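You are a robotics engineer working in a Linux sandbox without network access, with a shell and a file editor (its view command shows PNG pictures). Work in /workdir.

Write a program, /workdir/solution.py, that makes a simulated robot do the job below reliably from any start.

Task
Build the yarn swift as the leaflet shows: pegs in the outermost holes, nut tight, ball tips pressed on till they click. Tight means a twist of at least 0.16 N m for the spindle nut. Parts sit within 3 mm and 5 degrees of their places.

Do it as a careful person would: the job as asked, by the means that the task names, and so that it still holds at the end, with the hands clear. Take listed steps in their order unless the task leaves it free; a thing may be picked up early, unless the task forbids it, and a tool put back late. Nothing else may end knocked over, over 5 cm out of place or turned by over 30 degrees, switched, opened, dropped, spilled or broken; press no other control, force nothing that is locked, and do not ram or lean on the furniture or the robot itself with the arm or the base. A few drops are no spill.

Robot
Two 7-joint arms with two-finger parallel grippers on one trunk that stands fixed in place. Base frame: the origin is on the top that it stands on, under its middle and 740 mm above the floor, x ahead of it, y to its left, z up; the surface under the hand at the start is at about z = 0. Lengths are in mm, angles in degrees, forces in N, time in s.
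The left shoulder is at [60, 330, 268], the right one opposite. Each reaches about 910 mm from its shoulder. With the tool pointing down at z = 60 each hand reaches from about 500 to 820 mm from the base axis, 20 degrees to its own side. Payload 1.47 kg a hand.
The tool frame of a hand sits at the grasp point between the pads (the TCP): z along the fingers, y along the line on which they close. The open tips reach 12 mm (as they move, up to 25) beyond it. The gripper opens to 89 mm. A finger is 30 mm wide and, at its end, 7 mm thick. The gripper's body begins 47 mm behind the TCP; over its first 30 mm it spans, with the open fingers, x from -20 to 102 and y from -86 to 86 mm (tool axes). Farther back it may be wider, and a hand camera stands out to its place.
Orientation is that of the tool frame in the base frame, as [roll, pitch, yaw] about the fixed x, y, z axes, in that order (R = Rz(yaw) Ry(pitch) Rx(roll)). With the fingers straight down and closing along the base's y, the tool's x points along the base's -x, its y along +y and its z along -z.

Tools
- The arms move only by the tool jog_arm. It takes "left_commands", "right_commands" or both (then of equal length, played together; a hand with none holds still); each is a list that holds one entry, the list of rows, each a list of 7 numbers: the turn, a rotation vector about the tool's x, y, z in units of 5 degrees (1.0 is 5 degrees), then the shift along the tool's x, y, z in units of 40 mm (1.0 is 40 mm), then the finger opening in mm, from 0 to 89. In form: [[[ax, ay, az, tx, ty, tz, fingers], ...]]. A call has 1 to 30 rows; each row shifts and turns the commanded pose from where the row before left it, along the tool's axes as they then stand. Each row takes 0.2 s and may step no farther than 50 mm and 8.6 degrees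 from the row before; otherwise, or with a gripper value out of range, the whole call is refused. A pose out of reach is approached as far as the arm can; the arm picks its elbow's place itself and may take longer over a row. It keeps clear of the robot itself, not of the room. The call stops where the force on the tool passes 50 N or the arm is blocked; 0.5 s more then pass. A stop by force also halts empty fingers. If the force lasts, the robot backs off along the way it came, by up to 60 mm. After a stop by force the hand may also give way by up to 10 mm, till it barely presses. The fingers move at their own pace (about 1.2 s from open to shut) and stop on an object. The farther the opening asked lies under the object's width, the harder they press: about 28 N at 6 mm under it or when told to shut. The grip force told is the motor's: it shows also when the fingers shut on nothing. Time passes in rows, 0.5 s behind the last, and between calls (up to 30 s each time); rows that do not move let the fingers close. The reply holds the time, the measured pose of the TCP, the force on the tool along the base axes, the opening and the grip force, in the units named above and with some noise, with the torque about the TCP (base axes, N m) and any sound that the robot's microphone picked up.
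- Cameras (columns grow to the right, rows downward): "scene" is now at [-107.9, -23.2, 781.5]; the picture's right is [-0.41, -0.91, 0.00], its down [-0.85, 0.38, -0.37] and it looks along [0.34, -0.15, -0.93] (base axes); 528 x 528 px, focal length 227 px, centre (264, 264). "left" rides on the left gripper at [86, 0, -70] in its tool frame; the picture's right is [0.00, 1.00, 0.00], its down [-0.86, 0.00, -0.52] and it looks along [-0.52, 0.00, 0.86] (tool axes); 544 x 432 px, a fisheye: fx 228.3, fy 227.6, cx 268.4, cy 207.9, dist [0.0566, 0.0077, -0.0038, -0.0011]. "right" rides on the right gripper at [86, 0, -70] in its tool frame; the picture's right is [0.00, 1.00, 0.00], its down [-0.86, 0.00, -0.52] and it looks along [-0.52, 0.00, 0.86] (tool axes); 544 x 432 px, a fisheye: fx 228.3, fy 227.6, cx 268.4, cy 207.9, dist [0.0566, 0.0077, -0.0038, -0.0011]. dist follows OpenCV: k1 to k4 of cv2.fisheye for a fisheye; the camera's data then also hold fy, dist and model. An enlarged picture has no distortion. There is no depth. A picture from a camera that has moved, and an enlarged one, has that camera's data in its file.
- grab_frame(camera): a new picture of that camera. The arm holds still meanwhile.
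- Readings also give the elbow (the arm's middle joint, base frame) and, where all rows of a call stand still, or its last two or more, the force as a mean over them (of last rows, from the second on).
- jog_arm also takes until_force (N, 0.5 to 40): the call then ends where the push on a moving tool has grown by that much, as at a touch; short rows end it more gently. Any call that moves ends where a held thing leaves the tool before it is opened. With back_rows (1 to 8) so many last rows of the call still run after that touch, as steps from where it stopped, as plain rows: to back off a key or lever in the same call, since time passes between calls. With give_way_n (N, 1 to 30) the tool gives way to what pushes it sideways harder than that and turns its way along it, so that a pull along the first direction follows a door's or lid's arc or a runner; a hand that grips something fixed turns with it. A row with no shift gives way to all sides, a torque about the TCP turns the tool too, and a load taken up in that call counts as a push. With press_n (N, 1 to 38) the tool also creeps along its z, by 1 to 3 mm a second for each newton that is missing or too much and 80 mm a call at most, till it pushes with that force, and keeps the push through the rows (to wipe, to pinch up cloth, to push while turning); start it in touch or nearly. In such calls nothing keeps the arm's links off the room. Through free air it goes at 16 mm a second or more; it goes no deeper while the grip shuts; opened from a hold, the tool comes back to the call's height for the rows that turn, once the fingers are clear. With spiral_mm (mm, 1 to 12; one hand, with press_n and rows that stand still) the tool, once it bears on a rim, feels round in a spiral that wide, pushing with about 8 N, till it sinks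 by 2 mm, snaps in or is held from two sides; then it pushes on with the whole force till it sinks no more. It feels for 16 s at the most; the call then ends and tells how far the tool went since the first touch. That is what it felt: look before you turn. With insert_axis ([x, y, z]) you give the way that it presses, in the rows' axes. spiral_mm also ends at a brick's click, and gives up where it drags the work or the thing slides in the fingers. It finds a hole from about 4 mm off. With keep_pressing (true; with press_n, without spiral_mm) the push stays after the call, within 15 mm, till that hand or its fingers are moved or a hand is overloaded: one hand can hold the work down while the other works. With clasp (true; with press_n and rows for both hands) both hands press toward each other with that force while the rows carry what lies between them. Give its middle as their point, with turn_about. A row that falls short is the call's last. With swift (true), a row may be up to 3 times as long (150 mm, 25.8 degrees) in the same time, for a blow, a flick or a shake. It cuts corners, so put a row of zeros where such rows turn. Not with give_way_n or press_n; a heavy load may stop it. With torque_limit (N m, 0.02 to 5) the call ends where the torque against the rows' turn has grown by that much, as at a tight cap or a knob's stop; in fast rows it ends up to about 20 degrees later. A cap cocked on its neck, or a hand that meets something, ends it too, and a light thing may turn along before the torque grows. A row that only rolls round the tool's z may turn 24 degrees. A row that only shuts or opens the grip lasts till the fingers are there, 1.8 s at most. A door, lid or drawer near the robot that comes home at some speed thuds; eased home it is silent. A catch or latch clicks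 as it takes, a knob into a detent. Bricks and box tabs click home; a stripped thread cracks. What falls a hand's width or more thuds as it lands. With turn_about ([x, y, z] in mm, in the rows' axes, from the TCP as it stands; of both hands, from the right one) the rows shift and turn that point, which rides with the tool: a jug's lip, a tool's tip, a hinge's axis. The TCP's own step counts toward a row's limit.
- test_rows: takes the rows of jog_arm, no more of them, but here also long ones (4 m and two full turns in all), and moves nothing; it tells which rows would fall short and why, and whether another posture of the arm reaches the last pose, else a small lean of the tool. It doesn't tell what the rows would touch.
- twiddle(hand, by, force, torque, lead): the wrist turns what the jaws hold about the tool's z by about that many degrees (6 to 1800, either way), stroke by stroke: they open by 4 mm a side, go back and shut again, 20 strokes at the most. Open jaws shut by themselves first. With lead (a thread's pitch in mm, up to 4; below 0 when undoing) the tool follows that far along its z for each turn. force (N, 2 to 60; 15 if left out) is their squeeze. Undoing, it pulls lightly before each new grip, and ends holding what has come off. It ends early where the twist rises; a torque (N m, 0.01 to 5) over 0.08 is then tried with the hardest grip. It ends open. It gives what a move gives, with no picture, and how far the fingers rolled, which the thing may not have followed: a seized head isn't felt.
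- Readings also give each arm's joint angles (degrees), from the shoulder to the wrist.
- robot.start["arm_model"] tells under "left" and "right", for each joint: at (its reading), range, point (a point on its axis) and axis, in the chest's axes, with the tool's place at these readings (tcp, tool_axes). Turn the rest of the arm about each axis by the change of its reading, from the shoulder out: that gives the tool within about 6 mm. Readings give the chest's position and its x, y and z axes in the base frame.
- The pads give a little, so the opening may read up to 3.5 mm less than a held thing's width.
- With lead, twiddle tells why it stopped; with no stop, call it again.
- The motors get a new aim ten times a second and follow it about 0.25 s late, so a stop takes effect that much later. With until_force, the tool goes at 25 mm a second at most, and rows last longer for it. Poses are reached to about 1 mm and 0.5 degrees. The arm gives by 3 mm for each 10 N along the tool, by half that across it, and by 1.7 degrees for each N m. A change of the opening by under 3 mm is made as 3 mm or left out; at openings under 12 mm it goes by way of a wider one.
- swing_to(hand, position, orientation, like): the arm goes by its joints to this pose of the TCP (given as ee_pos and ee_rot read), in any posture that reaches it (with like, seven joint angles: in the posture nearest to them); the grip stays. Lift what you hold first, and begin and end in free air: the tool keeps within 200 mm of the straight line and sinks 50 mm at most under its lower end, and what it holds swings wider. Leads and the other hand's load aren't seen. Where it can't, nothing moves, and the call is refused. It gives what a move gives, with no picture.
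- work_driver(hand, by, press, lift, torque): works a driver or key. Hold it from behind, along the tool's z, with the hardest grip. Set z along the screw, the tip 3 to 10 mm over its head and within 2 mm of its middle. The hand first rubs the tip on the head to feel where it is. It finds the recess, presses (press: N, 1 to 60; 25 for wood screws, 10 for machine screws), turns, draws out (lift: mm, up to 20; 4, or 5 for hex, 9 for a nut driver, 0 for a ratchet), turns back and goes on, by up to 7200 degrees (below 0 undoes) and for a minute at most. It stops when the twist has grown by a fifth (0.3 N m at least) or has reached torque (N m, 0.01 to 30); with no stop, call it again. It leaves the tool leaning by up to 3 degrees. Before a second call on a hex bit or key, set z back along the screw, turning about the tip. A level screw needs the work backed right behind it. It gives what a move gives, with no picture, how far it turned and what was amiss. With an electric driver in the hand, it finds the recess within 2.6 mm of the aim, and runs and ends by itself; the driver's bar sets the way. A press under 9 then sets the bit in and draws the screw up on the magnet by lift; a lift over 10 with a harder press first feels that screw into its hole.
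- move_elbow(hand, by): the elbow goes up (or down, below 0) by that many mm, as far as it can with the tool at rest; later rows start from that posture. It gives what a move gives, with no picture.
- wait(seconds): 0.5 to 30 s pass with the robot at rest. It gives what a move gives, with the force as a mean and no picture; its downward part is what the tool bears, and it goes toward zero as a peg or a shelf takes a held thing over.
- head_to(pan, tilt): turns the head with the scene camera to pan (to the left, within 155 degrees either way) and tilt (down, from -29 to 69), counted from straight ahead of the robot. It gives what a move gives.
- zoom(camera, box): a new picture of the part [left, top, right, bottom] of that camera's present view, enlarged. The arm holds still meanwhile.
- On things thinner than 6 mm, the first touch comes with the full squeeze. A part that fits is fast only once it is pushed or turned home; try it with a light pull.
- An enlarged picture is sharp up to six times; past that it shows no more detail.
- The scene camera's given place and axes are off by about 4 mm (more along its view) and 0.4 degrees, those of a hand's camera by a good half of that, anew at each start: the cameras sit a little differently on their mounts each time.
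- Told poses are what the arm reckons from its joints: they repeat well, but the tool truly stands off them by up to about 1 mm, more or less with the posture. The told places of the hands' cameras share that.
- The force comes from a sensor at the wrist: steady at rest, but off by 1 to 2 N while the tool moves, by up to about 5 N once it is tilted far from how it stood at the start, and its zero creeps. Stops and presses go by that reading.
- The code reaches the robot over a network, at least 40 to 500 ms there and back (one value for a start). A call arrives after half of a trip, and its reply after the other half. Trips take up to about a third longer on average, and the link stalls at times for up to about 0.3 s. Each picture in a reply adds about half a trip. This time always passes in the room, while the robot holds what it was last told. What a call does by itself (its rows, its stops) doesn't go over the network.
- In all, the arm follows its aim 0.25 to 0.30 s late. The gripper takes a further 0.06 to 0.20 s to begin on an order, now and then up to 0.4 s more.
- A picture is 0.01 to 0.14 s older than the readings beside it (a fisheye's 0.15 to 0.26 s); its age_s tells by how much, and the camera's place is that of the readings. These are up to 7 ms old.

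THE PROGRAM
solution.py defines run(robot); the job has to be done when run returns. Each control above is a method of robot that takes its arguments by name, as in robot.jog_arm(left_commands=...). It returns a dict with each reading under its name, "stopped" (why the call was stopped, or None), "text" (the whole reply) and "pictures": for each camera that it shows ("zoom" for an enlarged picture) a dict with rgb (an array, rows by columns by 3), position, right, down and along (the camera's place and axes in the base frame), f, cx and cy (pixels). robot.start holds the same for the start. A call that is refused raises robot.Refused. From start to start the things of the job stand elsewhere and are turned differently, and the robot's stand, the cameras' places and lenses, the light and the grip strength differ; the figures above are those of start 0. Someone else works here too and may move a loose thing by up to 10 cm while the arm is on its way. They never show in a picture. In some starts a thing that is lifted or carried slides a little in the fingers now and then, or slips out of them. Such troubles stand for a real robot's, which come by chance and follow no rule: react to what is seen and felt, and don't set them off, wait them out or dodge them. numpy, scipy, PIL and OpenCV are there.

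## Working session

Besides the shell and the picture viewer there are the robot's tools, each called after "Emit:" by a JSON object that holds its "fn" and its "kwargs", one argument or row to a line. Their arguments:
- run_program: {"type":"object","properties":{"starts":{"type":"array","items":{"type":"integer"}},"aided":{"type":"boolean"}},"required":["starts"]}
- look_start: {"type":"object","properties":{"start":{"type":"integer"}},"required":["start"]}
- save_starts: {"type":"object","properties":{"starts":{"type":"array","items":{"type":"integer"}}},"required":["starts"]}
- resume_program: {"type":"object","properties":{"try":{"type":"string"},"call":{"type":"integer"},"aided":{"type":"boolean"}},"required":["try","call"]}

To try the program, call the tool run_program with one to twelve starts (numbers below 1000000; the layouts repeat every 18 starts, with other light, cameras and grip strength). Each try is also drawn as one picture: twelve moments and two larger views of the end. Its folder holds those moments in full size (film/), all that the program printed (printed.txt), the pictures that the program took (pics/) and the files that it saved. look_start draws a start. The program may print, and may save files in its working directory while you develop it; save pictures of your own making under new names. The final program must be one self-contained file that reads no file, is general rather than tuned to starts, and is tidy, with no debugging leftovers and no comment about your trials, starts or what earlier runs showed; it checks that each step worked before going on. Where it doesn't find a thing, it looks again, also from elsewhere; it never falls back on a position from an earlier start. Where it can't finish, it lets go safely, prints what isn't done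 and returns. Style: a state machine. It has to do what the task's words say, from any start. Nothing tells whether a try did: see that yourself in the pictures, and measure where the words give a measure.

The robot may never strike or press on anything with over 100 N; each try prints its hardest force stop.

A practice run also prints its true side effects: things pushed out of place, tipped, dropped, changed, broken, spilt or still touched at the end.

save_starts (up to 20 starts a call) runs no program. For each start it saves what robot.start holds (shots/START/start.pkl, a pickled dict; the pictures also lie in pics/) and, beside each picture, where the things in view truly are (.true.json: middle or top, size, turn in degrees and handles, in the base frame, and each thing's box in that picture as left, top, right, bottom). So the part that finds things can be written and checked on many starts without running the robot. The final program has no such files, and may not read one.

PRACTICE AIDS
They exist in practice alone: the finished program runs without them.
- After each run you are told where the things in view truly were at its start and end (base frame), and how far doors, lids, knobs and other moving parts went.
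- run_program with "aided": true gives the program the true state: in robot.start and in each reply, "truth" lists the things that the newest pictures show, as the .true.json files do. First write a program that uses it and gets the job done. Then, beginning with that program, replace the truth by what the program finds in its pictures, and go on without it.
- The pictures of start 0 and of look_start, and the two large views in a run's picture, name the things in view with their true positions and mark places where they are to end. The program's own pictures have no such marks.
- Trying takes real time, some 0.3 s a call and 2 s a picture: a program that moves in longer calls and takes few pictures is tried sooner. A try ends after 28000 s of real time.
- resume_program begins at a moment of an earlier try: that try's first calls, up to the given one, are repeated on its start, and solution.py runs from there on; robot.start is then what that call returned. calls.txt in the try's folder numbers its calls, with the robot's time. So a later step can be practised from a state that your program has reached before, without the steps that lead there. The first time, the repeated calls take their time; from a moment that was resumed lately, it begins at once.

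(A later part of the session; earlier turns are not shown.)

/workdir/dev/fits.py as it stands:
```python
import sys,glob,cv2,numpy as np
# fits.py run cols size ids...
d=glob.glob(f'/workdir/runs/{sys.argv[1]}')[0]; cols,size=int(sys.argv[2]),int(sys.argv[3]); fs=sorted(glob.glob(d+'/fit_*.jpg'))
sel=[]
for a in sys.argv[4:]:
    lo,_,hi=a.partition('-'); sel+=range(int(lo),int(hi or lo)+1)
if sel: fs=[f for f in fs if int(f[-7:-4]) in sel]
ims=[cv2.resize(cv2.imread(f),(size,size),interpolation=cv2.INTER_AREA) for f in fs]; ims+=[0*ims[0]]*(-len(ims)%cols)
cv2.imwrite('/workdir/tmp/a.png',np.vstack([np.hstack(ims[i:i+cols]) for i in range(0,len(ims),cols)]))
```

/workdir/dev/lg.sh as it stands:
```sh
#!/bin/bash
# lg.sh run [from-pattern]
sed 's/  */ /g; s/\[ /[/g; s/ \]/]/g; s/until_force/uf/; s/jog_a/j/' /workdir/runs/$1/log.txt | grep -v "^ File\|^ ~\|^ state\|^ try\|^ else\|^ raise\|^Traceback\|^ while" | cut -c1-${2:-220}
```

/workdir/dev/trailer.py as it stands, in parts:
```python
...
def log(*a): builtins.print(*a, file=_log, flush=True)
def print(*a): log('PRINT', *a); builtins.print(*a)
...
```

```bash
cd /workdir && cat > tmp/pegs.py <<'E'
import glob,re,sys
import numpy as np
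rows=[]
for r in sys.argv[1:]:
  for d in sorted(glob.glob(f'runs/{r}_*')):
    t=open(d+'/log.txt').read()
    for s in re.finditer(r'STATE (press_home) call \d+ built (\d+).*?(?=STATE)',t,re.S):
        b=int(s.group(2)); P=re.findall(r'push F (\S+) h (\S+) \[(.*?)\] ?(\w*)',s.group(0))
        if b>=12 or not P: continue
        A=np.array([p[:2] for p in P],float); end=A[-1,1]; k=np.argmax(A[:,1]<end+1.3)
        rows.append((A[k,0],end,A[-1,0],d[5:],b,' '.join('%.0f/%.1f'%tuple(a)+p[3][:1] for a,p in zip(A,P))))
rows.sort()
print(len(rows),np.percentile([r[1] for r in rows],[0,2,10,50,90,98,100]),np.percentile([r[0] for r in rows],[0,10,50,90,98,100]))
for r in rows[-14:]: print(*r)
print()
for r in sorted(rows,key=lambda r:r[1])[-8:]: print(*r)
E
python3 tmp/pegs.py 036 037 039 040 042
```

```text
181 [-3.8 -3.3 -2.7 -1.3  0.1  0.7  1. ] [ 4.1   6.7  10.5  13.   14.84 17.9 ]
13.4 -2.4 19.2 036_start44 10 1/8.9 4/6.4 7/5.7 10/4.9 12/4.4 13/1.8 12/-0.7 13/-2.1 16/-2.1 18/-2.2 19/-2.4
13.5 -2.2 18.7 036_start50 10 1/9.1 4/6.7 6/5.7 9/5.2 12/4.9 12/2.0 12/-0.5 14/-1.5 15/-2.2 17/-2.0 19/-2.2
13.5 0.3 18.8 040_start78 9 1/8.1 3/5.3 6/4.7 9/4.1 12/3.2 14/0.8 16/0.3 19/0.3
13.7 0.3 18.8 036_start50 11 1/8.0 4/5.7 7/4.8 9/3.8 11/2.5 14/1.1 17/0.6 19/0.3
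13.8 -2.7 19.4 036_start38 11 0/8.6 2/5.6 5/4.1 5/2.0 6/-1.0 8/-1.3 10/-1.4 14/-2.1 18/-2.5 19/-2.7
13.8 -1.8 18.5 042_start92 8 0/9.2 1/5.6 3/4.5 6/3.8 9/3.7 12/2.7 12/-0.3 14/-0.9 16/-1.1 18/-1.7 18/-1.8
14.3 -1.8 19.2 037_start61 11 1/8.6 4/6.1 7/5.2 11/4.1 12/2.3 12/-0.5 14/-1.7 16/-2.0 19/-1.8
14.3 -1.0 18.1 036_start44 8 0/8.9 2/5.6 4/4.6 7/4.2 9/3.6 12/3.3 12/0.6 14/-0.4 17/-0.9 18/-1.0
14.4 -2.1 18.0 042_start97 10 1/8.5 3/6.4 5/5.4 8/4.8 11/3.9 12/1.6 12/-0.8 14/-1.6 16/-1.9 18/-2.1
14.8 -0.2 18.0 042_start99 9 0/8.9 3/5.7 6/5.1 9/4.8 12/4.4 13/1.7 15/0.2 17/-0.0 18/-0.2
14.9 -2.5 19.6 036_start51 11 1/9.3 3/6.1 5/4.6 7/3.7 11/3.0 11/0.2 13/-1.1 15/-1.6 18/-1.9 20/-2.5
15.3 -3.1 18.7 036_start53 11 0/8.4 2/4.2 4/3.1 4/0.4 6/-0.3 9/-1.3 12/-1.7 15/-2.3 17/-2.8 19/-3.1
15.3 -1.6 18.4 042_start97 8 0/8.5 2/5.0 4/4.1 6/3.6 9/3.2 10/-0.2 13/-0.2 15/-0.6 18/-0.8 18/-1.6
17.9 -3.1 19.3 036_start38 8 0/8.9 2/5.5 4/4.6 5/2.4 5/0.1 7/-0.2 10/-1.0 13/-1.1 16/-1.5 18/-2.2 18/-3.4 19/-3.1

10.5 0.4 19.7 040_start83 9 0/9.3 2/5.4 4/4.4 6/3.9 9/2.4 10/0.4 14/0.7 17/0.7 20/0.4
11.6 0.4 18.5 039_start73 9 0/9.1 2/5.2 4/4.2 7/3.9 11/3.4 12/0.6 15/0.8 18/0.4
5.1 0.5 18.4 042_start91 9 0/8.1 1/3.9 3/2.9 5/1.0 8/0.8 11/0.8 16/1.0 18/0.5
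6.0 0.7 18.3 039_start75 9 1/9.2 3/5.5 5/4.7 6/1.3 9/1.5 13/1.6 17/1.2 18/0.7
7.8 0.7 18.6 042_start96 9 0/8.9 2/4.9 5/4.0 6/2.8 8/0.6 11/0.9 14/0.7 19/0.7
12.4 0.7 18.7 042_start92 9 1/8.6 2/5.4 4/5.0 9/4.6 12/4.3 12/0.9 15/0.5 19/0.7
6.7 0.8 20.3 039_start66 9 0/7.4 2/4.4 5/3.6 7/1.8 10/1.0 13/1.2 18/1.2 20/0.8
6.3 1.0 19.0 042_start88 9 1/7.8 2/4.4 5/3.5 6/0.9 9/1.0 12/1.0 16/0.9 19/1.0
```

```bash
cd /workdir && cat > dev/tr.sh <<'E'
#!/bin/bash
# tr.sh run [before after width]: the log round each trouble
/workdir/dev/lg.sh $1 ${4:-150} | grep -v "fit_rest\|^PRINT\|push F" | grep -B${2:-6} -A${3:-10} "^TROUBLE"
E
chmod +x dev/tr.sh; dev/tr.sh 042_start91 7 22; echo; echo ======; dev/tr.sh 042_start89 6 3
```

```text
 fit 14 fitted sup 0.38 n 292 at [130. 752.2 1.5] d [-3.3 1.5 1.5] [0. 0. 0.1]
 shows 0.00
 fit 15 fitted sup 0.94 n 163 at [124.7 753. 1.5] d [2.1 1.5 1.5] [0. 0. 0.1]
 shows 1.00
STATE pick call 42 built 1 foot
 43 85s j l 1 [58. 762.9 96.2] [180. -0.1 171.5] F [0.3 0.5 -0.1] T [-8 4 1] w 54.0 0.2
 44 89s j l 12 {'uf': 8} [57.8 766.2 42.8] [179.1 0. 171.5] F [0. -0.6 1.7] T [-4 -2 -1] w 54.0 0.0 stopped in row 12 (lef
TROUBLE the left hand was stopped: stopped in row 12 (left hand): the force on the tool changed by as much as was asked; the commanded pose now lies o
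STATE recover call 44 built 1 foot
 45 90s j l 2 [58.1 765.8 52.7] [179.2 0. 171.5] F [0.1 0.3 0.] T [-4 0 1] w 54.0 0.0
 46 92s j l 8 [58.1 765.4 96.8] [179.1 0. 171.4] F [0. 0.2 0.] T [-4 -1 0] w 54.0 0.1
STATE search call 46 built 1 
 47 96s swing l [309.6 765.4 430.4] [179.9 -0.1 0.] F [-0.4 0. 0.7] T [-2 -3 1] w 54.0 0.1
STATE measure_swift call 48 built 1 
 49 98s j l 2 [309.8 765.4 430.] [179.8 0.1 -0.1] F [0. 0.4 0.] T [-8 1 1] w 70.0 0.1
 50 101s swing l [271.3 365.6 199.6] [-179.8 -0.1 -35.9] F [0.1 0.3 0.2] T [-6 2 1] w 70.0 0.0
 fit 16 locate sup 0.85 n 42 at [271.8 366.2 0.] d [-0.1 -0. 0.] [0. 0. 0.]
 fit 17 measure_swift sup 0.61 n 440 at [272.1 365.9 0.] d [0.4 -0.1 0.] [0. 0. -0.2]
STATE choose call 52 built 1 
STATE approach call 52 built 1 foot
 53 106s swing l [147.4 764.9 96.6] [-179.9 0. 171.2] F [-0.1 0.1 0.] T [-1 -1 0] w 70.0 0.1
 54 107s j l 2 [147.5 764.9 96.5] [-179.9 0. 171.1] F [0.2 0.2 0.] T [-4 2 0] w 54.0 0.0
 fit 18 fitted sup 0.39 n 298 at [210.8 756.6 1.6] d [4.3 -1.6 1.6] [0. 0. 0.3]
 shows 0.00
 fit 19 fitted sup 0.94 n 163 at [216.2 755.8 1.5] d [-1.2 -1.6 1.5] [0. 0. 0.3]
 shows 1.00
STATE pick call 55 built 1 foot
 56 109s j l 1 [149.2 765.9 96.7] [-179.9 0. 171.1] F [0. 0.1 0.1] T [-3 0 0] w 54.0 0.1
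 57 112s j l 12 {'uf': 8} [148.9 766.3 36.7] [-179.9 0. 171.1] F [-0.1 0.2 0.1] T [-3 -2 1] w 54.0 0.0
 58 112s j l 1 [148.9 766.1 38.4] [-179.9 0. 171.1] F [0. 0.1 -0.1] T [-2 -1 0] w 54.0 0.0
--
 285 591s j l 1 [292.3 3.3 162.] [179.9 -0.1 6.1] F [-0.2 0.1 0.4] T [-2 -1 -1] w 28.4 0.0
 286 594s j l 12 {'uf': 8} [292.2 3.3 101.6] [179.9 -0.1 6.1] F [-0.3 0.2 0.3] T [-3 -2 0] w 28.4 0.1
 287 595s j l 1 [292.1 3.3 103.9] [179.9 -0.1 6.1] F [-0.5 0.1 0.4] T [-2 -6 -1] w 28.4 0.0
 288 596s j l 2 [292.3 3.2 96.1] [179.9 -0.1 6.1] F [-0.5 0. 0.2] T [0 -6 0] w 28.4 0.1
 289 597s j l 3 [292.2 3.5 91.6] [179.9 -0.1 6.1] F [-0.6 0.4 0.4] T [-5 -7 0] w 28.4 0.1
 290 599s j l 2 [292.2 3.6 91.6] [179.9 -0.1 6.1] F [-0.2 0.4 0.4] T [-5 -1 0] w 14.0 27.9
 fit 68 measure_load sup 0.41 n 169 at [292.3 3.3 22.] d [0.1 -0.2 0.] [0. 0. 0.]
TROUBLE the peg is not in the fingers as it was taken
STATE recover call 291 built 8 peg
 292 600s j l 2 [292. 3.4 101.8] [179.9 -0.1 6.1] F [-0.3 0.1 0.1] T [-3 -3 -1] w 14.0 28.0
 293 603s j l 11 [292.3 3.1 162.5] [179.8 -0.1 6.1] F [-0.2 -0.1 0.2] T [0 -3 0] w 14.0 27.4
STATE measure_swift call 293 built 8 peg
 294 605s swing l [271.5 365.8 239.7] [179.9 -0.1 51.2] F [-0.3 0. 0.3] T [1 -3 -1] w 14.0 27.7
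 fit 69 measure_swift sup 0.29 n 322 at [272.2 366. 70.] d [0.7 -0.5 0.] [0. 0. 0.1]
STATE bring call 295 built 8 peg
 296 607s swing l [428.1 241.3 217.8] [179.9 0. 51.1] F [-0.3 0.6 0.2] T [-8 -2 0] w 14.0 28.3
 fit 70 measure_load sup 0.78 n 168 at [428.3 241.1 148.6] d [0.1 -0.2 0.4] [-0. -0.2 0.]
 fit 71 locate sup 1.00 n 100 at [427.7 241.3 88.] d [-0.2 0.1 0.] [0. 0. -0.1]
 fit 72 locate sup 1.00 n 25 at [427.8 241.3 88.] d [-0. 0.1 0.] [0. 0. 0.]
STATE push_in call 298 built 8 peg
 299 609s j l 2 [427. 241.9 184.2] [179.9 0. 51.6] F [-0.3 0.4 0.4] T [-6 -4 1] w 14.0 27.7
 300 610s j l 2 [427.9 242. 176.2] [179.9 0. 51.6] F [-0.2 0.1 0.4] T [-2 -2 -1] w 14.0 28.2
 301 611s j l 1 [427.7 241.2 184.] [179.9 0. 51.5] F [-0.5 0.3 0.3] T [-4 -6 0] w 14.0 27.9
 302 612s j l 2 [427.9 241.2 176.4] [179.9 -0.1 51.5] F [-0.5 0.1 0.5] T [-1 -6 0] w 14.0 27.8
 303 613s j l 1 [427.4 241.3 184.3] [179.9 -0.1 51.6] F [-0.3 0.1 0.1] T [-1 -3 1] w 14.0 27.9
 304 614s j l 2 [427.9 241.5 176.1] [179.9 0. 51.6] F [-0.4 0.3 0.1] T [-4 -5 1] w 14.0 28.0
 305 616s j l 7 [427.7 241.7 169.4] [179.7 -0.1 51.5] F [0.5 -0.2 0.5] T [-13 -10 1] w 14.0 28.0
 306 618s j l 10 [433.1 237.1 155.6] [-175.8 0.1 51.5] F [-1.1 0.3 1.1] T [1 -3 1] w 14.0 28.2
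 307 620s j l 2 [434.6 236.9 151.8] [-174.9 0.1 51.5] F [-1.5 0.9 4.9] T [5 4 1] w 14.0 27.8
 308 620s j l 2 [435. 236.5 150.1] [-174.6 0.1 51.6] F [-1.4 1.3 6.9] T [7 9 -1] w 14.0 27.8

======
 45 88s j l 1 [223.3 726. 96.8] [-179.9 0.1 12.6] F [0. -0.1 -0.3] T [1 0 0] w 54.4 0.1
 46 91s j l 12 {'uf': 8} [222.8 726. 36.7] [-179.9 0.1 12.6] F [0.4 0.3 0.] T [-3 4 0] w 54.4 0.1
 47 92s j l 1 [222.9 725.9 38.7] [-179.8 0.1 12.6] F [0. 0.2 -0.2] T [-3 -1 0] w 54.4 0.2
 48 93s j l 2 [222.9 725.9 30.8] [-179.9 0.1 12.6] F [0.1 0.2 0.1] T [-1 -1 1] w 54.4 0.0
 49 94s j l 3 [222.6 726.1 26.1] [-179.9 0.1 12.6] F [0.2 0.1 -0.4] T [-2 2 -1] w 54.4 0.0
 50 96s j l 2 [222.6 726.1 26.2] [-179.9 0.1 12.6] F [0.1 0.2 -0.3] T [-3 1 0] w 0.0 19.9
TROUBLE the fingers did not close on the foot
STATE recover call 50 built 1 foot
 51 98s j l 2 [222.6 726.1 26.1] [-179.9 0.1 12.6] F [0.2 0.2 -0.3] T [-3 2 0] w 54.4 0.0
 52 99s j l 2 [222.8 725.7 36.4] [-179.9 0.1 12.6] F [-0.1 0.1 -0.5] T [-1 -2 -1] w 54.4 0.1
--
 128 230s j l 17 [321.9 196.6 162.2] [179.9 -0.1 1.8] F [1.8 0.7 5.1] T [2 -2 -1] w 35.2 27.9
 129 232s j l 30 {'uf': 6} [322.4 196.7 162.1] [179.9 -0.4 1.8] F [1.5 0.1 1.5] T [1 -6 0] w 35.2 27.9 stopped in row 3 (left
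 130 236s j l 17 [322. 196.7 161.4] [179.8 -0.1 1.8] F [2. -0.5 4.2] T [0 -2 -1] w 34.8 28.1
 131 237s j l 30 {'uf': 6} [322.1 197.6 161.9] [-180. 0.1 1.8] F [1.1 1.5 2.9] T [1 -1 -3] w 34.8 27.9 stopped in row 3 (left
 132 241s j l 17 [322. 197. 159.9] [179.8 -0.1 1.9] F [2.1 -0.1 2.9] T [-2 -3 0] w 33.6 28.2
 133 242s j l 30 {'uf': 6} [321.4 197.2 160.1] [179.9 0.1 1.8] F [0.1 0.2 -0.7] T [-3 1 0] w 0.0 20.6 stopped in row 3 (left
TROUBLE the spacer has left the fingers
STATE recover call 133 built 2 spacer
 134 244s j l 2 [321.6 197.2 160.1] [179.9 0.1 1.8] F [-0.2 0.4 -0.6] T [-5 -4 0] w 52.0 0.1
 135 245s j l 2 [321.3 197.5 169.7] [179.9 0. 1.8] F [0. 0.1 -0.3] T [0 0 -1] w 52.0 0.1
--
 fit 30 locate sup 0.58 n 42 at [308.3 196.7 0.] d [-5.3 -9.6 0.] [0. 0. 0.]
 fit 31 check sup 0.20 n 171 at [316.4 197.4 26.] d [8.1 0.5 -1.] [0. 0. 0.]
 141 253s j l 5 [321.4 197.2 164.9] [179.9 0.2 36.7] F [0. 0.1 -0.5] T [-1 -1 0] w 49.2 0.0
 fit 32 check sup 0.31 n 175 at [307.1 204. 12.2] d [-1. 7.4 -14.8] [0. 0. 0.]
STATE retake call 142 built 2 spacer
 fit 33 retake sup 0.16 n 171 at [305.7 197.7 46.3] d [-2.6 1.1 14.3] [0. 0. 0.]
TROUBLE the spacer is not seen on the spindle
STATE recover call 143 built 2 spacer
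 144 254s j l 2 [320.8 197.4 175.9] [179.8 0.1 36.5] F [0.1 0.4 -0.4] T [-3 1 0] w 49.2 0.0
 145 257s j l 9 [321.5 197.6 227.9] [179.8 0.2 36.5] F [-0.2 0.1 -0.6] T [0 -3 0] w 49.2 0.1
--
 146 258s j l 2 [321.4 197.5 227.6] [179.9 0.2 36.5] F [-0.2 0.2 -0.5] T [-2 -3 -1] w 49.2 0.0
 147 260s j l 5 [321.3 197.1 165.5] [179.9 0.2 36.5] F [-0.3 0.2 -0.2] T [-3 -4 0] w 49.2 0.0
 fit 34 locate sup 0.91 n 42 at [293.7 197.1 0.] d [-8.1 -12.2 0.] [0. 0. 0.]
 fit 35 check sup 0.28 n 169 at [297.6 198.1 12.3] d [3.9 0.8 -14.7] [0. 0. 0.]
 150 262s j l 5 [321.3 197.4 164.6] [179.9 0.2 71.6] F [0.1 0.1 -0.2] T [0 0 0] w 49.2 0.0
 fit 36 check sup 0.17 n 182 at [291.3 205.5 31.7] d [-2.2 8.4 4.7] [0. 0. 0.]
TROUBLE the spacer is not in its place
STATE recover call 151 built 2 spacer
 152 264s j l 2 [320.9 197.6 175.6] [179.8 0.2 71.5] F [-0.1 0.1 -0.6] T [0 -2 0] w 49.2 0.1
 153 266s j l 9 [321.1 197.6 228.] [179.9 0.2 71.5] F [-0.2 0.2 -0.7] T [-3 -4 0] w 49.2 0.1
--
STATE choose call 184 built 2 spacer
 185 332s swing l [350.7 408.2 395.1] [-179.9 0.3 45.9] F [0.2 0.2 -0.8] T [-2 2 -1] w 69.6 0.0
 186 334s swing l [184.4 546.8 560.6] [179.8 -0.1 60.2] F [0. 0.4 -0.4] T [-7 -2 -2] w 69.6 0.1
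STATE approach call 186 built 2 spacer
 187 337s swing l [310.4 371. 98.5] [180. 20. 116.3] F [0.2 0.6 -0.5] T [-9 1 -2] w 69.6 0.0
 188 338s j l 2 [310.5 371.3 98.6] [-180. 19.9 116.3] F [0.1 0.5 -0.7] T [-8 -1 -2] w 57.6 0.0
TROUBLE the spacer is not where it was seen
STATE recover call 189 built 2 spacer
 190 343s j l 1 [310.5 371.3 98.6] [-180. 19.9 116.3] F [0.1 0.5 -0.5] T [-7 -1 -2] w 57.6 0.1
 191 344s j l 1 [310.6 371.3 99.7] [-180. 19.9 116.3] F [-0.1 0.5 -0.9] T [-9 -4 -2] w 57.6 0.0
```

```bash
cd /workdir && dev/lg.sh 042_start89 130 | grep -v "fit_rest\|^PRINT" | sed -n '/STATE calibrate/,/STATE choose/p' | grep mount;  dev/lg.sh 042_start89 130 | grep -v "fit_rest\|^PRINT" | sed -n '/STATE bring.*built 1 /,/^ 128 /p'; python3 dev/fits.py 042_start89 4 400 24 25 26 27 28 29 30 34
```

```text
 fit 6 fit_mount sup 0.89 n 375 at [303.6 196.5 2.] d [0.9 -2.1 2.] [0. 0. 0.3]
 fit 7 fit_mount sup 0.89 n 355 at [309.2 194.4 3.] d [5.6 1.5 3.] [0. 0. 0.3]
 fit 8 fit_mount sup 0.81 n 341 at [309. 200.3 2.9] d [0.5 4.5 2.9] [0. 0. 0.2]
 fit 9 fit_mount sup 0.87 n 351 at [309.5 198. 2.7] d [2.7 3.7 2.7] [0. 0. 0.4]
 fit 10 fit_mount sup 0.90 n 375 at [306.7 197.2 0.4] d [-0.1 -0.1 0.4] [0. 0. 0.1]
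 fit 11 fit_mount sup 0.88 n 357 at [307.4 197.1 0.7] d [0.4 0.3 0.7] [0. 0. 0.1]
 fit 12 fit_mount sup 0.79 n 341 at [306.9 197.7 0.6] d [-0.4 0.3 0.6] [0. 0. -0.1]
 fit 13 fit_mount sup 0.87 n 351 at [306.8 197. 1.3] d [0.1 -0.1 1.3] [0. 0. 0.2]
 mount [-0.6 0.1 2.3] [-3.7 -3.1 2.] body [306.9 197.2 0.] -58.37363892821037
STATE bring call 74 built 1 foot
 75 137s swing l [383.3 226.1 200.6] [-180. 0.2 31.7] F [0.1 0.2 -2.] T [3 -8 -1] w 40.0 27.4
 76 138s swing l [364.6 232.8 171.4] [180. 0. 31.7] F [0. 0.4 -1.7] T [0 -8 0] w 40.0 27.8
 fit 22 measure_load sup 0.55 n 192 at [306.5 196.4 138.4] d [1.4 -0.4 -6.9] [0. -5.5 -0.]
 fit 23 measure_load sup 0.92 n 25 at [306.3 196.6 138.4] d [-0.1 0.2 0.] [0. 0. 0.]
STATE thread_on call 78 built 1 foot
 79 139s j l 1 [367.3 235. 141.6] [180. 5.3 31.7] F [-0.3 0.9 -2.3] T [-6 -13 -1] w 40.0 27.7
 80 140s j l 2 [368. 234.5 134.3] [180. 5.2 31.7] F [0.4 0.1 -1.8] T [4 -4 -1] w 40.0 27.9
 81 143s j l 12 {'uf': 4} [367.4 234.8 119.9] [180. 5.3 31.7] F [0.2 0.2 -1.6] T [6 -12 -1] w 40.0 27.3
STATE slide_home call 81 built 1 foot
 82 145s j l 30 {'uf': 6} [367.7 234.3 112.6] [-180. 5.5 31.7] F [0.2 0.2 -1.9] T [4 -6 0] w 40.0 27.9 stopped in row 5 (left
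 83 149s j l 17 [367.9 234.1 109.3] [-180. 5.6 31.7] F [0. -0.1 -2.] T [7 -11 0] w 40.0 27.6
 84 156s j l 30 {'uf': 6} [366.5 234.2 37.7] [-180. 5.5 31.7] F [0.2 0.2 -1.6] T [3 -8 0] w 40.0 27.8
 85 157s j l 2 {'uf': 6} [366.8 234. 32.4] [-180. 5.5 31.7] F [0.4 0.2 -1.8] T [5 -7 0] w 40.0 27.6
 86 159s j l 9 {'uf': 4} [366.9 234. 27.] [-180. 5.4 31.6] F [-0.1 -0.3 0.] T [9 -18 -3] w 40.0 27.7 stopped in row 9 (left
STATE check call 86 built 1 foot
 87 160s j l 2 [366.9 234. 26.9] [-180. 5.4 31.6] F [0.1 0.3 -0.3] T [-5 2 0] w 52.4 0.0
 88 163s j l 10 [366.1 233.8 164.4] [179.9 5.4 31.6] F [0. 0.1 -0.4] T [-1 0 0] w 52.4 0.0
 fit 24 locate sup 0.95 n 42 at [305.6 196. 0.] d [-0.1 -1.6 0.] [0. 0. 0.]
 fit 25 check sup 0.61 n 131 at [305.2 196.2 0.] d [-0.3 0.3 0.] [0. 0. -0.1]
STATE tick_off call 90 built 1 foot
STATE choose call 90 built 2 foot
STATE approach call 90 built 2 spacer
 91 167s swing l [356.8 -215.1 121.8] [-179.9 -0.1 -29.8] F [0.2 0.2 -0.6] T [-2 3 -1] w 52.4 0.0
 92 168s j l 2 [356. -215.6 120.9] [-179.9 -0.1 -29.8] F [0.2 0.1 -0.3] T [-1 3 -1] w 52.4 0.0
 fit 26 fitted sup 0.97 n 181 at [356.5 -215.1 0.] d [0.2 0.8 0.] [0. 0. 0.]
STATE pick call 93 built 2 spacer
 94 170s j l 1 [356.1 -215.6 121.] [-179.9 -0.1 -29.8] F [0.2 0.3 -0.3] T [-4 4 -1] w 52.4 0.1
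 95 173s j l 12 {'uf': 8} [356.6 -215.4 61.1] [-179.9 -0.1 -29.8] F [0.3 -0.1 -0.1] T [1 4 0] w 52.4 0.1
 96 174s j l 1 [356.7 -215.4 63.6] [-179.9 -0.2 -29.8] F [0. -0.3 -0.3] T [4 0 0] w 52.4 0.1
 97 175s j l 2 [356.6 -215.2 55.1] [-179.9 -0.1 -29.8] F [0. 0. -0.2] T [-1 0 0] w 52.4 0.1
 98 176s j l 2 [356.9 -215.6 51.] [-179.9 -0.2 -29.8] F [0.2 0.1 -0.4] T [-1 3 0] w 52.4 0.1
 99 177s j l 2 [356.9 -215.5 51.] [-179.9 -0.2 -29.8] F [0.1 0.3 -0.2] T [-3 1 0] w 37.6 28.2
 fit 27 measure_load sup 1.00 n 137 at [356.7 -215.2 0.] d [-0. 0. 0.] [0. 0. 0.]
 101 179s j l 4 [356.6 -215.1 61.1] [-179.9 -0.2 -29.8] F [-0.1 0. -0.9] T [1 -3 0] w 37.6 27.5
 102 182s j l 10 [356.3 -214.9 121.4] [-179.9 -0.2 -29.8] F [0.1 0.2 -0.7] T [-3 2 -1] w 37.6 27.9
STATE bring call 102 built 2 spacer
 103 184s swing l [305.3 195.9 228.3] [179.9 0.1 1.9] F [0. -0.1 -0.8] T [3 0 0] w 35.5 28.0
 fit 28 measure_load sup 0.93 n 132 at [304.7 195.8 174.5] d [-0. 0. -2.8] [0. 0. 0.]
 fit 29 locate sup 0.57 n 42 at [319.3 197.2 0.] d [6.2 12.2 0.] [0. 0. 0.]
STATE thread_on call 105 built 2 spacer
 106 186s j l 2 [320.1 197. 180.7] [179.9 0.1 1.8] F [0.1 0.1 -0.7] T [0 1 0] w 35.5 28.0
 107 187s j l 2 [320.3 196.9 172.9] [179.9 0.1 1.8] F [0. 0. -0.6] T [0 0 1] w 35.5 27.5
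 108 188s j l 1 [319.9 197.4 181.2] [179.9 0.1 1.8] F [0.1 0.1 -0.7] T [0 0 -1] w 35.5 28.1
 109 189s j l 2 [319.2 197. 172.7] [179.9 0.1 1.8] F [0.2 0.1 -0.3] T [-1 2 -1] w 35.5 27.8
 110 190s j l 1 [320. 197.4 180.7] [179.9 0.1 1.8] F [0. -0.3 -0.7] T [4 0 -1] w 35.5 28.0
 111 191s j l 2 [319.8 197.5 172.2] [180. 0.2 1.8] F [0.1 0.3 -0.5] T [-4 2 0] w 35.5 27.8
 112 193s j l 12 {'uf': 4} [320.7 197.3 168.6] [179.9 0.1 1.8] F [-0.2 0.6 0.1] T [-4 0 0] w 35.5 28.7 stopped in row 7 (left
 113 197s j l 17 [320.9 197.4 168.3] [179.9 -0.1 1.8] F [1.2 0.2 3.1] T [1 -1 0] w 35.5 27.6
 114 198s j l 8 {'uf': 4} [320.3 197.3 168.1] [179.9 0.1 1.8] F [0.5 0.2 0.4] T [-2 1 0] w 35.5 28.2 stopped in row 3 (left
 115 202s j l 17 [320.8 196.6 167.7] [179.7 0.1 1.8] F [-0.1 -1.6 3.4] T [-7 5 2] w 35.5 28.1
 116 204s j l 8 {'uf': 4} [321. 196.8 167.3] [180. 0.1 1.8] F [0.5 0.4 0.3] T [-4 1 0] w 35.5 27.8 stopped in row 4 (left
 117 204s j l 1 [319.5 197.7 177.9] [179.9 0.1 1.8] F [0.1 0.1 -0.8] T [0 1 0] w 35.5 27.8
 118 206s j l 1 [320.5 197.4 180.3] [179.9 0.1 1.8] F [0.2 0.2 -0.8] T [-2 3 0] w 35.5 27.5
 119 207s j l 2 [321.1 197.3 172.7] [179.9 0.1 1.8] F [-0.1 0.2 -0.5] T [-3 -1 0] w 35.5 28.0
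 120 209s j l 12 {'uf': 4} [321.8 196.8 167.2] [179.9 0.1 1.8] F [0.4 0. -0.2] T [-2 2 1] w 35.5 27.8 stopped in row 8 (left
 121 213s j l 17 [320.7 197.1 164.4] [179.9 0.1 1.8] F [0. 0.2 -0.6] T [-3 0 0] w 35.5 28.2
 122 214s j l 5 {'uf': 4} [321.3 197.1 162.5] [179.9 0.1 1.8] F [0.4 0.2 0.2] T [1 2 0] w 35.5 28.3 stopped in row 5 (left
STATE slide_home call 122 built 2 spacer
 123 216s j l 30 {'uf': 6} [321.3 197.1 162.5] [179.9 0.1 1.8] F [0.1 0.1 0.3] T [1 2 0] w 35.5 27.9 stopped in row 2 (left
 124 220s j l 17 [322.2 196.8 162.4] [179.8 0. 1.8] F [0.5 0.4 3.2] T [-4 -4 0] w 35.5 27.6
 125 221s j l 30 {'uf': 6} [321.7 196.5 162.6] [180. 0.1 1.8] F [0.5 0.6 0.2] T [-2 -2 0] w 35.2 28.0 stopped in row 3 (left
 126 225s j l 17 [322.1 196.6 162.3] [179.9 -0.1 1.8] F [1.3 1.2 4.9] T [-1 4 -1] w 35.2 28.1
 127 226s j l 30 {'uf': 6} [322.4 196.9 162.4] [179.9 0. 1.8] F [0.8 -0.2 1.3] T [-4 -8 0] w 35.2 28.6 stopped in row 3 (left
 128 230s j l 17 [321.9 196.6 162.2] [179.9 -0.1 1.8] F [1.8 0.7 5.1] T [2 -2 -1] w 35.2 27.9
```

View /workdir/tmp/a.png

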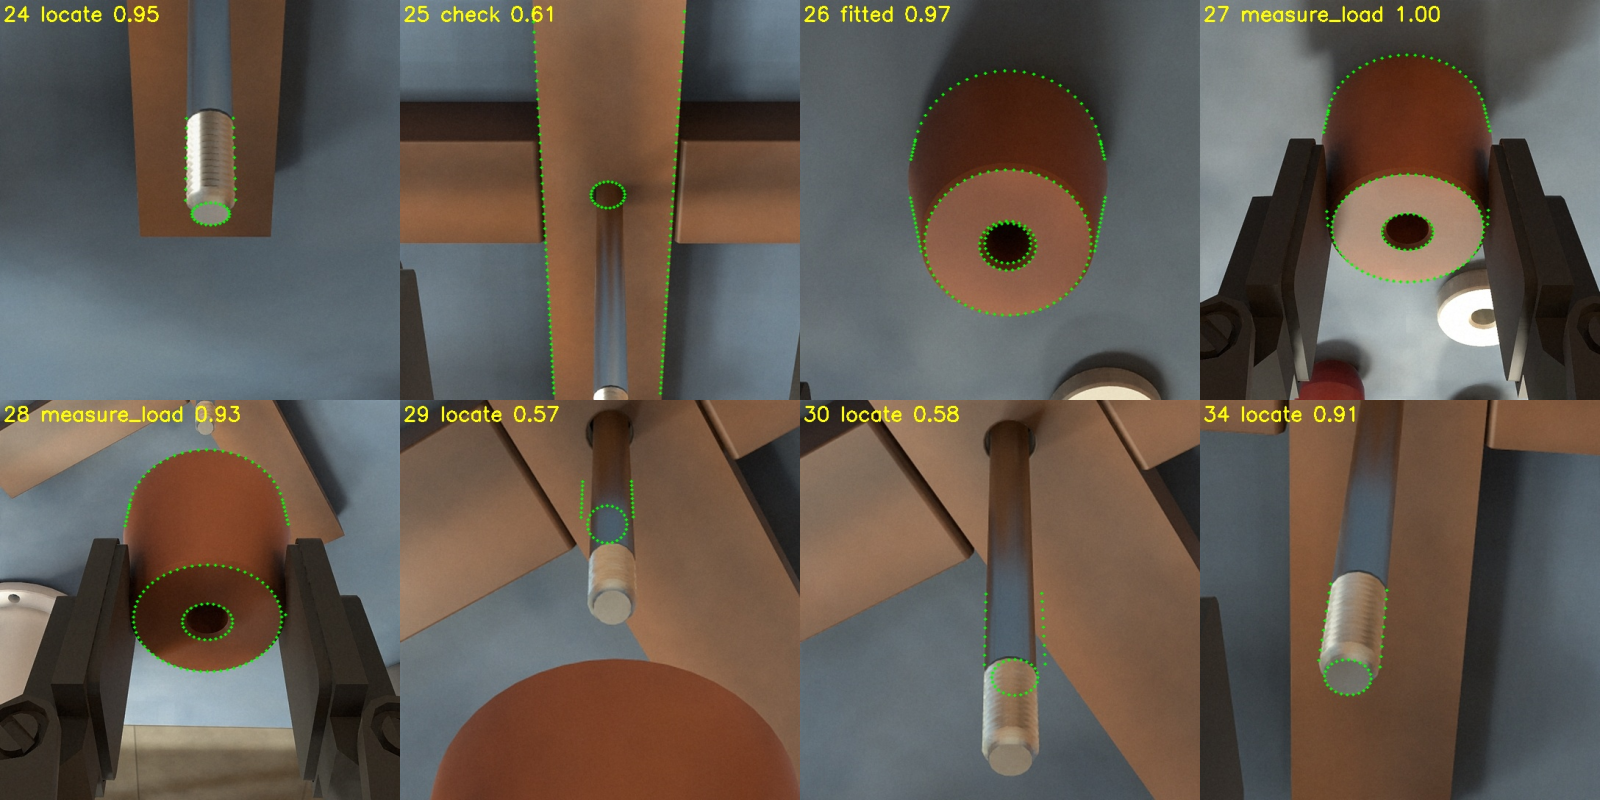

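```bash
cd /workdir && ls && ls src && wc -l src/* && cat src/00_head.py src/10_parts.py
```

```text
dev
pics
runs
shots
solution.py
src
start0
tmp
00_head.py
10_parts.py
20_vision.py
30_arms.py
40_room.py
50_plan.py
60_job.py
  116 src/00_head.py
  180 src/10_parts.py
  319 src/20_vision.py
  273 src/30_arms.py
  232 src/40_room.py
  304 src/50_plan.py
  645 src/60_job.py
 2069 total
"""Builds the yarn swift as its leaflet shows.

Lengths are in mm, angles in degrees, forces in N. A pose is a 4 x 4 matrix. A part's own frame
lies in the middle of its underside (a peg's under its collar), z up and x along a bar.
"""
import math
from collections import namedtuple
from contextlib import suppress
from copy import copy
from itertools import islice, product

import cv2
import numpy as np
from scipy.optimize import least_squares
from scipy.sparse.csgraph import dijkstra
from scipy.spatial.transform import Rotation as Rot


class Trouble(Exception):
    """A step did not go as it should."""


# ---------------------------------------------------------------- geometry

UP = np.array([0., 0., 1.])


def norm(v):
    return np.linalg.norm(v, axis=-1)


def dot(a, b):
    return np.sum(a * b, -1)


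def unit(v):
    return v / np.maximum(norm(v), 1e-9)[..., None]


def wrap(deg, period=360.):
    return (deg + period / 2) % period - period / 2


def lattice(*ranges):
    """A row for each combination of the values."""
    return np.stack(np.meshgrid(*ranges), -1).reshape(-1, len(ranges))


def flat(deg):
    """Level unit vector(s) at a heading."""
    a = np.radians(deg)
    return np.stack([np.cos(a), np.sin(a), np.zeros_like(a)], -1)


def heading_of(v):
    return np.degrees(np.arctan2(v[..., 1], v[..., 0]))


def frame(place=(0, 0, 0), axes=np.eye(3)):
    place, axes = np.asarray(place, float), np.asarray(axes, float)
    pose = np.zeros(np.broadcast_shapes(place.shape[:-1], axes.shape[:-2]) + (4, 4))
    pose[..., :3, :3], pose[..., :3, 3], pose[..., 3, 3] = axes, place, 1
    return pose


def upright(place, yaw=0.):
    ahead = flat(np.asarray(yaw, float))
    return frame(place, np.stack([ahead, np.cross(UP, ahead), UP + 0 * ahead], -1))


def downward(place, heading, lean=0.):
    """Tool pose: fingers down, the camera toward heading, the wrist leaning that way by lean."""
    heading, lean = np.broadcast_arrays(np.asarray(heading, float), np.radians(lean))
    ahead, c, s = flat(heading), np.cos(lean)[..., None], np.sin(lean)[..., None]
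    return frame(place, np.stack([ahead * c - UP * s, flat(heading - 90), -UP * c - ahead * s], -1))


def nudge(six):
    """Pose from a shift and a rotation vector."""
    return frame(six[:3], Rot.from_rotvec(six[3:], degrees=True).as_matrix())


def shifted(pose, by):
    return frame(pose[..., :3, 3] + by, pose[..., :3, :3])


def raised(pose, by):
    return shifted(pose, UP * by)


def carry(pose, points):
    return np.asarray(points, float) @ pose[:3, :3].T + pose[:3, 3]


def place_of(pose):
    return pose[..., :3, 3]


def yaw_of(pose):
    return heading_of(pose[..., :3, 0])


def tilt_of(pose):
    return math.degrees(math.acos(np.clip(pose[2, 2], -1, 1)))


def turn_between(a, b):
    return Rot.from_matrix(a[:3, :3].T @ b[:3, :3]).as_rotvec(degrees=True)


def between(a, b, share):
    turn = Rot.from_rotvec(turn_between(a, b) * share, degrees=True).as_matrix()
    return frame(place_of(a) + (place_of(b) - place_of(a)) * share, a[:3, :3] @ turn)


inv = np.linalg.inv


# ---------------------------------------------------------------- shapes of the parts

def ring(centre, radius):
    rim = flat(np.linspace(0, 360, int(np.clip(5 * radius, 24, 64)), endpoint=False))
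    return np.asarray(centre, float) + radius * rim, np.cross(UP, rim)


def stretch(a, b, spacing=3.):
    a, b = np.asarray(a, float), np.asarray(b, float)
    count = max(2, int(norm(b - a) / spacing))
    shares = (np.arange(count)[:, None] + .5) / count
    return a + shares * (b - a), np.tile(unit(b - a), (count, 1))


class Drum(namedtuple('Drum', 'z0 r0 z1 r1 rims', defaults=('both',))):
    """A round solid about z; rims names the ends that show as edges."""

    def edges(self, eye):
        found = [ring((0, 0, z), r) for z, r, end in ((self.z0, self.r0, 'bottom'), (self.z1, self.r1, 'top'))
                 if self.rims in ('both', end)]
        grazing = (self.r0 + (self.r1 - self.r0) * (eye[2] - self.z0) / (self.z1 - self.z0)) / max(norm(eye[:2]), 1e-6)
        if abs(grazing) < .9 and self.z1 - self.z0 > 4:
            for side in flat(heading_of(eye) + np.array([1, -1]) * math.degrees(math.acos(grazing))):
                found.append(stretch(side * self.r0 + UP * self.z0, side * self.r1 + UP * self.z1, 2.))
        return found

    def holds(self, p):
        radius = np.interp(p[..., 2], (self.z0, self.z1), (self.r0, self.r1))
        return (p[..., 2] > self.z0) & (p[..., 2] < self.z1) & (norm(p[..., :2]) < radius - .05)


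class Globe(namedtuple('Globe', 'z radius')):
    """A ball, cut off at z = 0."""

    def edges(self, eye):
        view = eye - UP * self.z
        near = self.radius / norm(view)
        across = unit(np.cross(view, [.01, 1, 0]))
        axes = np.stack([across, np.cross(unit(view), across), unit(view)])
        points, tangents = ring((0, 0, self.radius * near), self.radius * math.sqrt(1 - near ** 2))
        points = points @ axes + UP * self.z
        return [(points[points[:, 2] > 0], (tangents @ axes)[points[:, 2] > 0])]

    def holds(self, p):
        return (p[..., 2] > 0) & (norm(p - UP * self.z) < self.radius - .3)


class Block(namedtuple('Block', 'x0 x1 width z0 z1')):
    """A stretch of a bar."""

    def edges(self, eye):
        half = self.width / 2
        found = [stretch((self.x0, y, z), (self.x1, y, z)) for y in (-half, half) for z in (self.z0, self.z1)]
        return found + [stretch((x, -half, self.z1), (x, half, self.z1), 1.5) for x in (self.x0, self.x1)]

    def holds(self, p):
        return ((p[..., 0] > self.x0) & (p[..., 0] < self.x1) & (abs(p[..., 1]) < self.width / 2)
                & (p[..., 2] > self.z0) & (p[..., 2] < self.z1))


class Bore(namedtuple('Bore', 'x z radius')):
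    """The mouth of a hole."""

    def edges(self, eye):
        return [ring((self.x, 0, self.z), self.radius)]

    def holds(self, p):
        return np.zeros(p.shape[:-1], bool)


class Notch(namedtuple('Notch', 'x width z')):
    """Two edges across a bar, x from its middle."""

    def edges(self, eye):
        half = self.width / 2 - 3
        return [stretch((x, -half, self.z), (x, half, self.z), 1.5) for x in (-self.x, self.x)]

    def holds(self, p):
        return np.zeros(p.shape[:-1], bool)


def bar(length, width, height, notch_up, holes=()):
    """A bar with chamfered edges; its middle hole comes last."""
    end, face, notch, mouth = length / 2, width - .4, width / 2 + .3, width / 2 + 1.8
    holes = [Bore(side * x, height, 5.15) for x in holes for side in (-1, 1)]
    if not notch_up:
        return [Block(-end, end, face, 0, height), *holes, Bore(0, height, 5.15)]
    return [Block(-end, -mouth, face, 0, height), Block(mouth, end, face, 0, height), Notch(notch, width, height - 1.5),
            Block(-notch, notch, face, 0, height / 2), *holes, Bore(0, height / 2, 5.15)]


def bored(height, side, face, hole):
    """The top of a turned part: its chamfer and its countersunk hole."""
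    return [Drum(height - 1, side, height, face, 'top'), Bore(0, height, hole + 1), Bore(0, height - 1, hole)]


SPINDLE_TOP = 115.
SPINDLE = [Drum(95, 4.09, SPINDLE_TOP - 1.5, 4.09, 'none'), Drum(SPINDLE_TOP - 1.5, 4.09, SPINDLE_TOP, 3.05, 'top')]
PEG_TOP, PEG_SHOULDER, PEG_STEM = 99.5, 89.5, 16.
STUD = [Drum(PEG_SHOULDER, 3.85, PEG_TOP - 1.6, 3.85, 'none'), Drum(PEG_TOP - 1.6, 3.85, PEG_TOP, 2.85, 'top')]
PEG_HOLES = (120., 160., 200.)
PEG_RADIUS = PEG_HOLES[-1]
RACK_PLACES = (-84., -28., 28., 84.)

# The room that a thing takes: length, width, lowest and highest z. A round thing has no length.
Kind = namedtuple('Kind', 'patch length width bottom top solids')
KINDS = {
    'base': Kind('foot', 300, 40, 0, 22, [*bar(300, 40, 22, True)[:-1], Drum(22, 4.09, 95, 4.09, 'none'), *SPINDLE]),
    'foot': Kind('foot', 300, 40, 0, 22, bar(300, 40, 22, False)),
    'lower arm': Kind('arm', 440, 34, 0, 18, bar(440, 34, 18, True, PEG_HOLES)),
    'upper arm': Kind('arm', 440, 34, 0, 18, bar(440, 34, 18, False, PEG_HOLES)),
    'spacer': Kind('spacer', 0, 45, 0, 40, [Drum(0, 22, 12, 22, 'bottom'), Drum(12, 22, 39, 17.1, 'none'),
                                            Bore(0, 0, 5.5), *bored(39.6, 17.1, 16.2, 4.5)]),
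    'washer': Kind('washer', 0, 32, 0, 8, [Drum(0, 16, 6.6, 16, 'bottom'), *bored(7.6, 16, 15.55, 4.45)]),
    'nut': Kind('nut', 0, 29, 0, 14, [Drum(0, 9, 4, 9), Drum(4, 14.7, 13, 14.7, 'bottom'),
                                      Bore(0, 0, 5.3), *bored(14, 14.7, 14.2, 4.3)]),
    'ball': Kind('ball', 0, 28, 0, 24, [Globe(10, 13.6), Drum(0, 9.8, 4, 12.2, 'bottom'),
                                        Bore(0, 0, 5.2), Bore(0, 1, 4.1)]),
    'peg': Kind('peg', 0, 14, -PEG_STEM, PEG_TOP, [Drum(-PEG_STEM, 4.8, 0, 4.8, 'none'), Drum(0, 14, 3.5, 14),
                                                   Drum(6, 6.85, PEG_SHOULDER, 6.85, 'top'), *STUD]),
    'rack': Kind('rack', 232, 50, 0, 22, None),
    'leaflet': Kind('leaflet', 430, 10, 0, 263, None),
}
KIT = ('lower arm', 'upper arm', 'base', 'foot', 'leaflet', 'rack', 'spacer', 'nut',
       *['washer'] * 2, *['ball'] * 4, *['peg'] * 4)
# Bars that look alike from afar; the first has its notch up.
TWINS = {'arm': ('lower arm', 'upper arm'), 'foot': ('base', 'foot')}
# The tilts at which a part can come to rest on the table.
RESTS = {'base': (0, 90), 'spacer': (0, 100, 180), 'nut': (0, 90, 180), 'ball': (0, 112, 145, 180), 'peg': (94.5,)}


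def resting(name, tilt):
    """The pose of a part that rests on the table with its middle over the origin and its top tilted toward x."""
    kind = KINDS[name]
    if not tilt:
        return np.eye(4)
    pose = nudge([0, 0, 0, 0, tilt, 0]) @ upright(-UP * (kind.bottom + kind.top) / 2, 90 * bool(kind.length))
    eye = carry(inv(pose), (0, 999, 0))
    points = np.vstack([edge for solid in kind.solids for edge, _ in solid.edges(eye)])
    return raised(pose, -carry(pose, points)[:, 2].min())


class Part:
    """A thing of the kit. pose is None while it is missing; misses are the places where it was sought in vain."""

    def __init__(self, name, pose=None):
        self.name, self.pose, self.fitted, self.misses = name, pose, False, []

    @property
    def kind(self):
        return KINDS[self.name]

    @property
    def fallen(self):
        return self.pose is not None and tilt_of(self.pose) > 45

    @property
    def rest(self):
        """The part's pose in a level frame under its middle."""
        return resting(self.name, tilt_of(self.pose) * self.fallen)

    @property
    def ground(self):
        """That level frame, on the table."""
        level = self.pose @ inv(self.rest)
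        return upright(place_of(level) * [1, 1, 0], yaw_of(level))

    def lose(self):
        if self.pose is not None:
            self.misses.append(self.pose)
        self.pose, self.fitted = None, False

    def find(self, ground):
        """Notes where the part was sighted. The rack's ends look alike, so it has turned as little as it can."""
        if self.name == 'rack' and self.misses:
            before = yaw_of(self.misses[-1])
            ground = upright(place_of(ground), before + wrap(yaw_of(ground) - before, 180))
        self.pose = ground @ resting(self.name, RESTS.get(self.name, (0,))[0])
```

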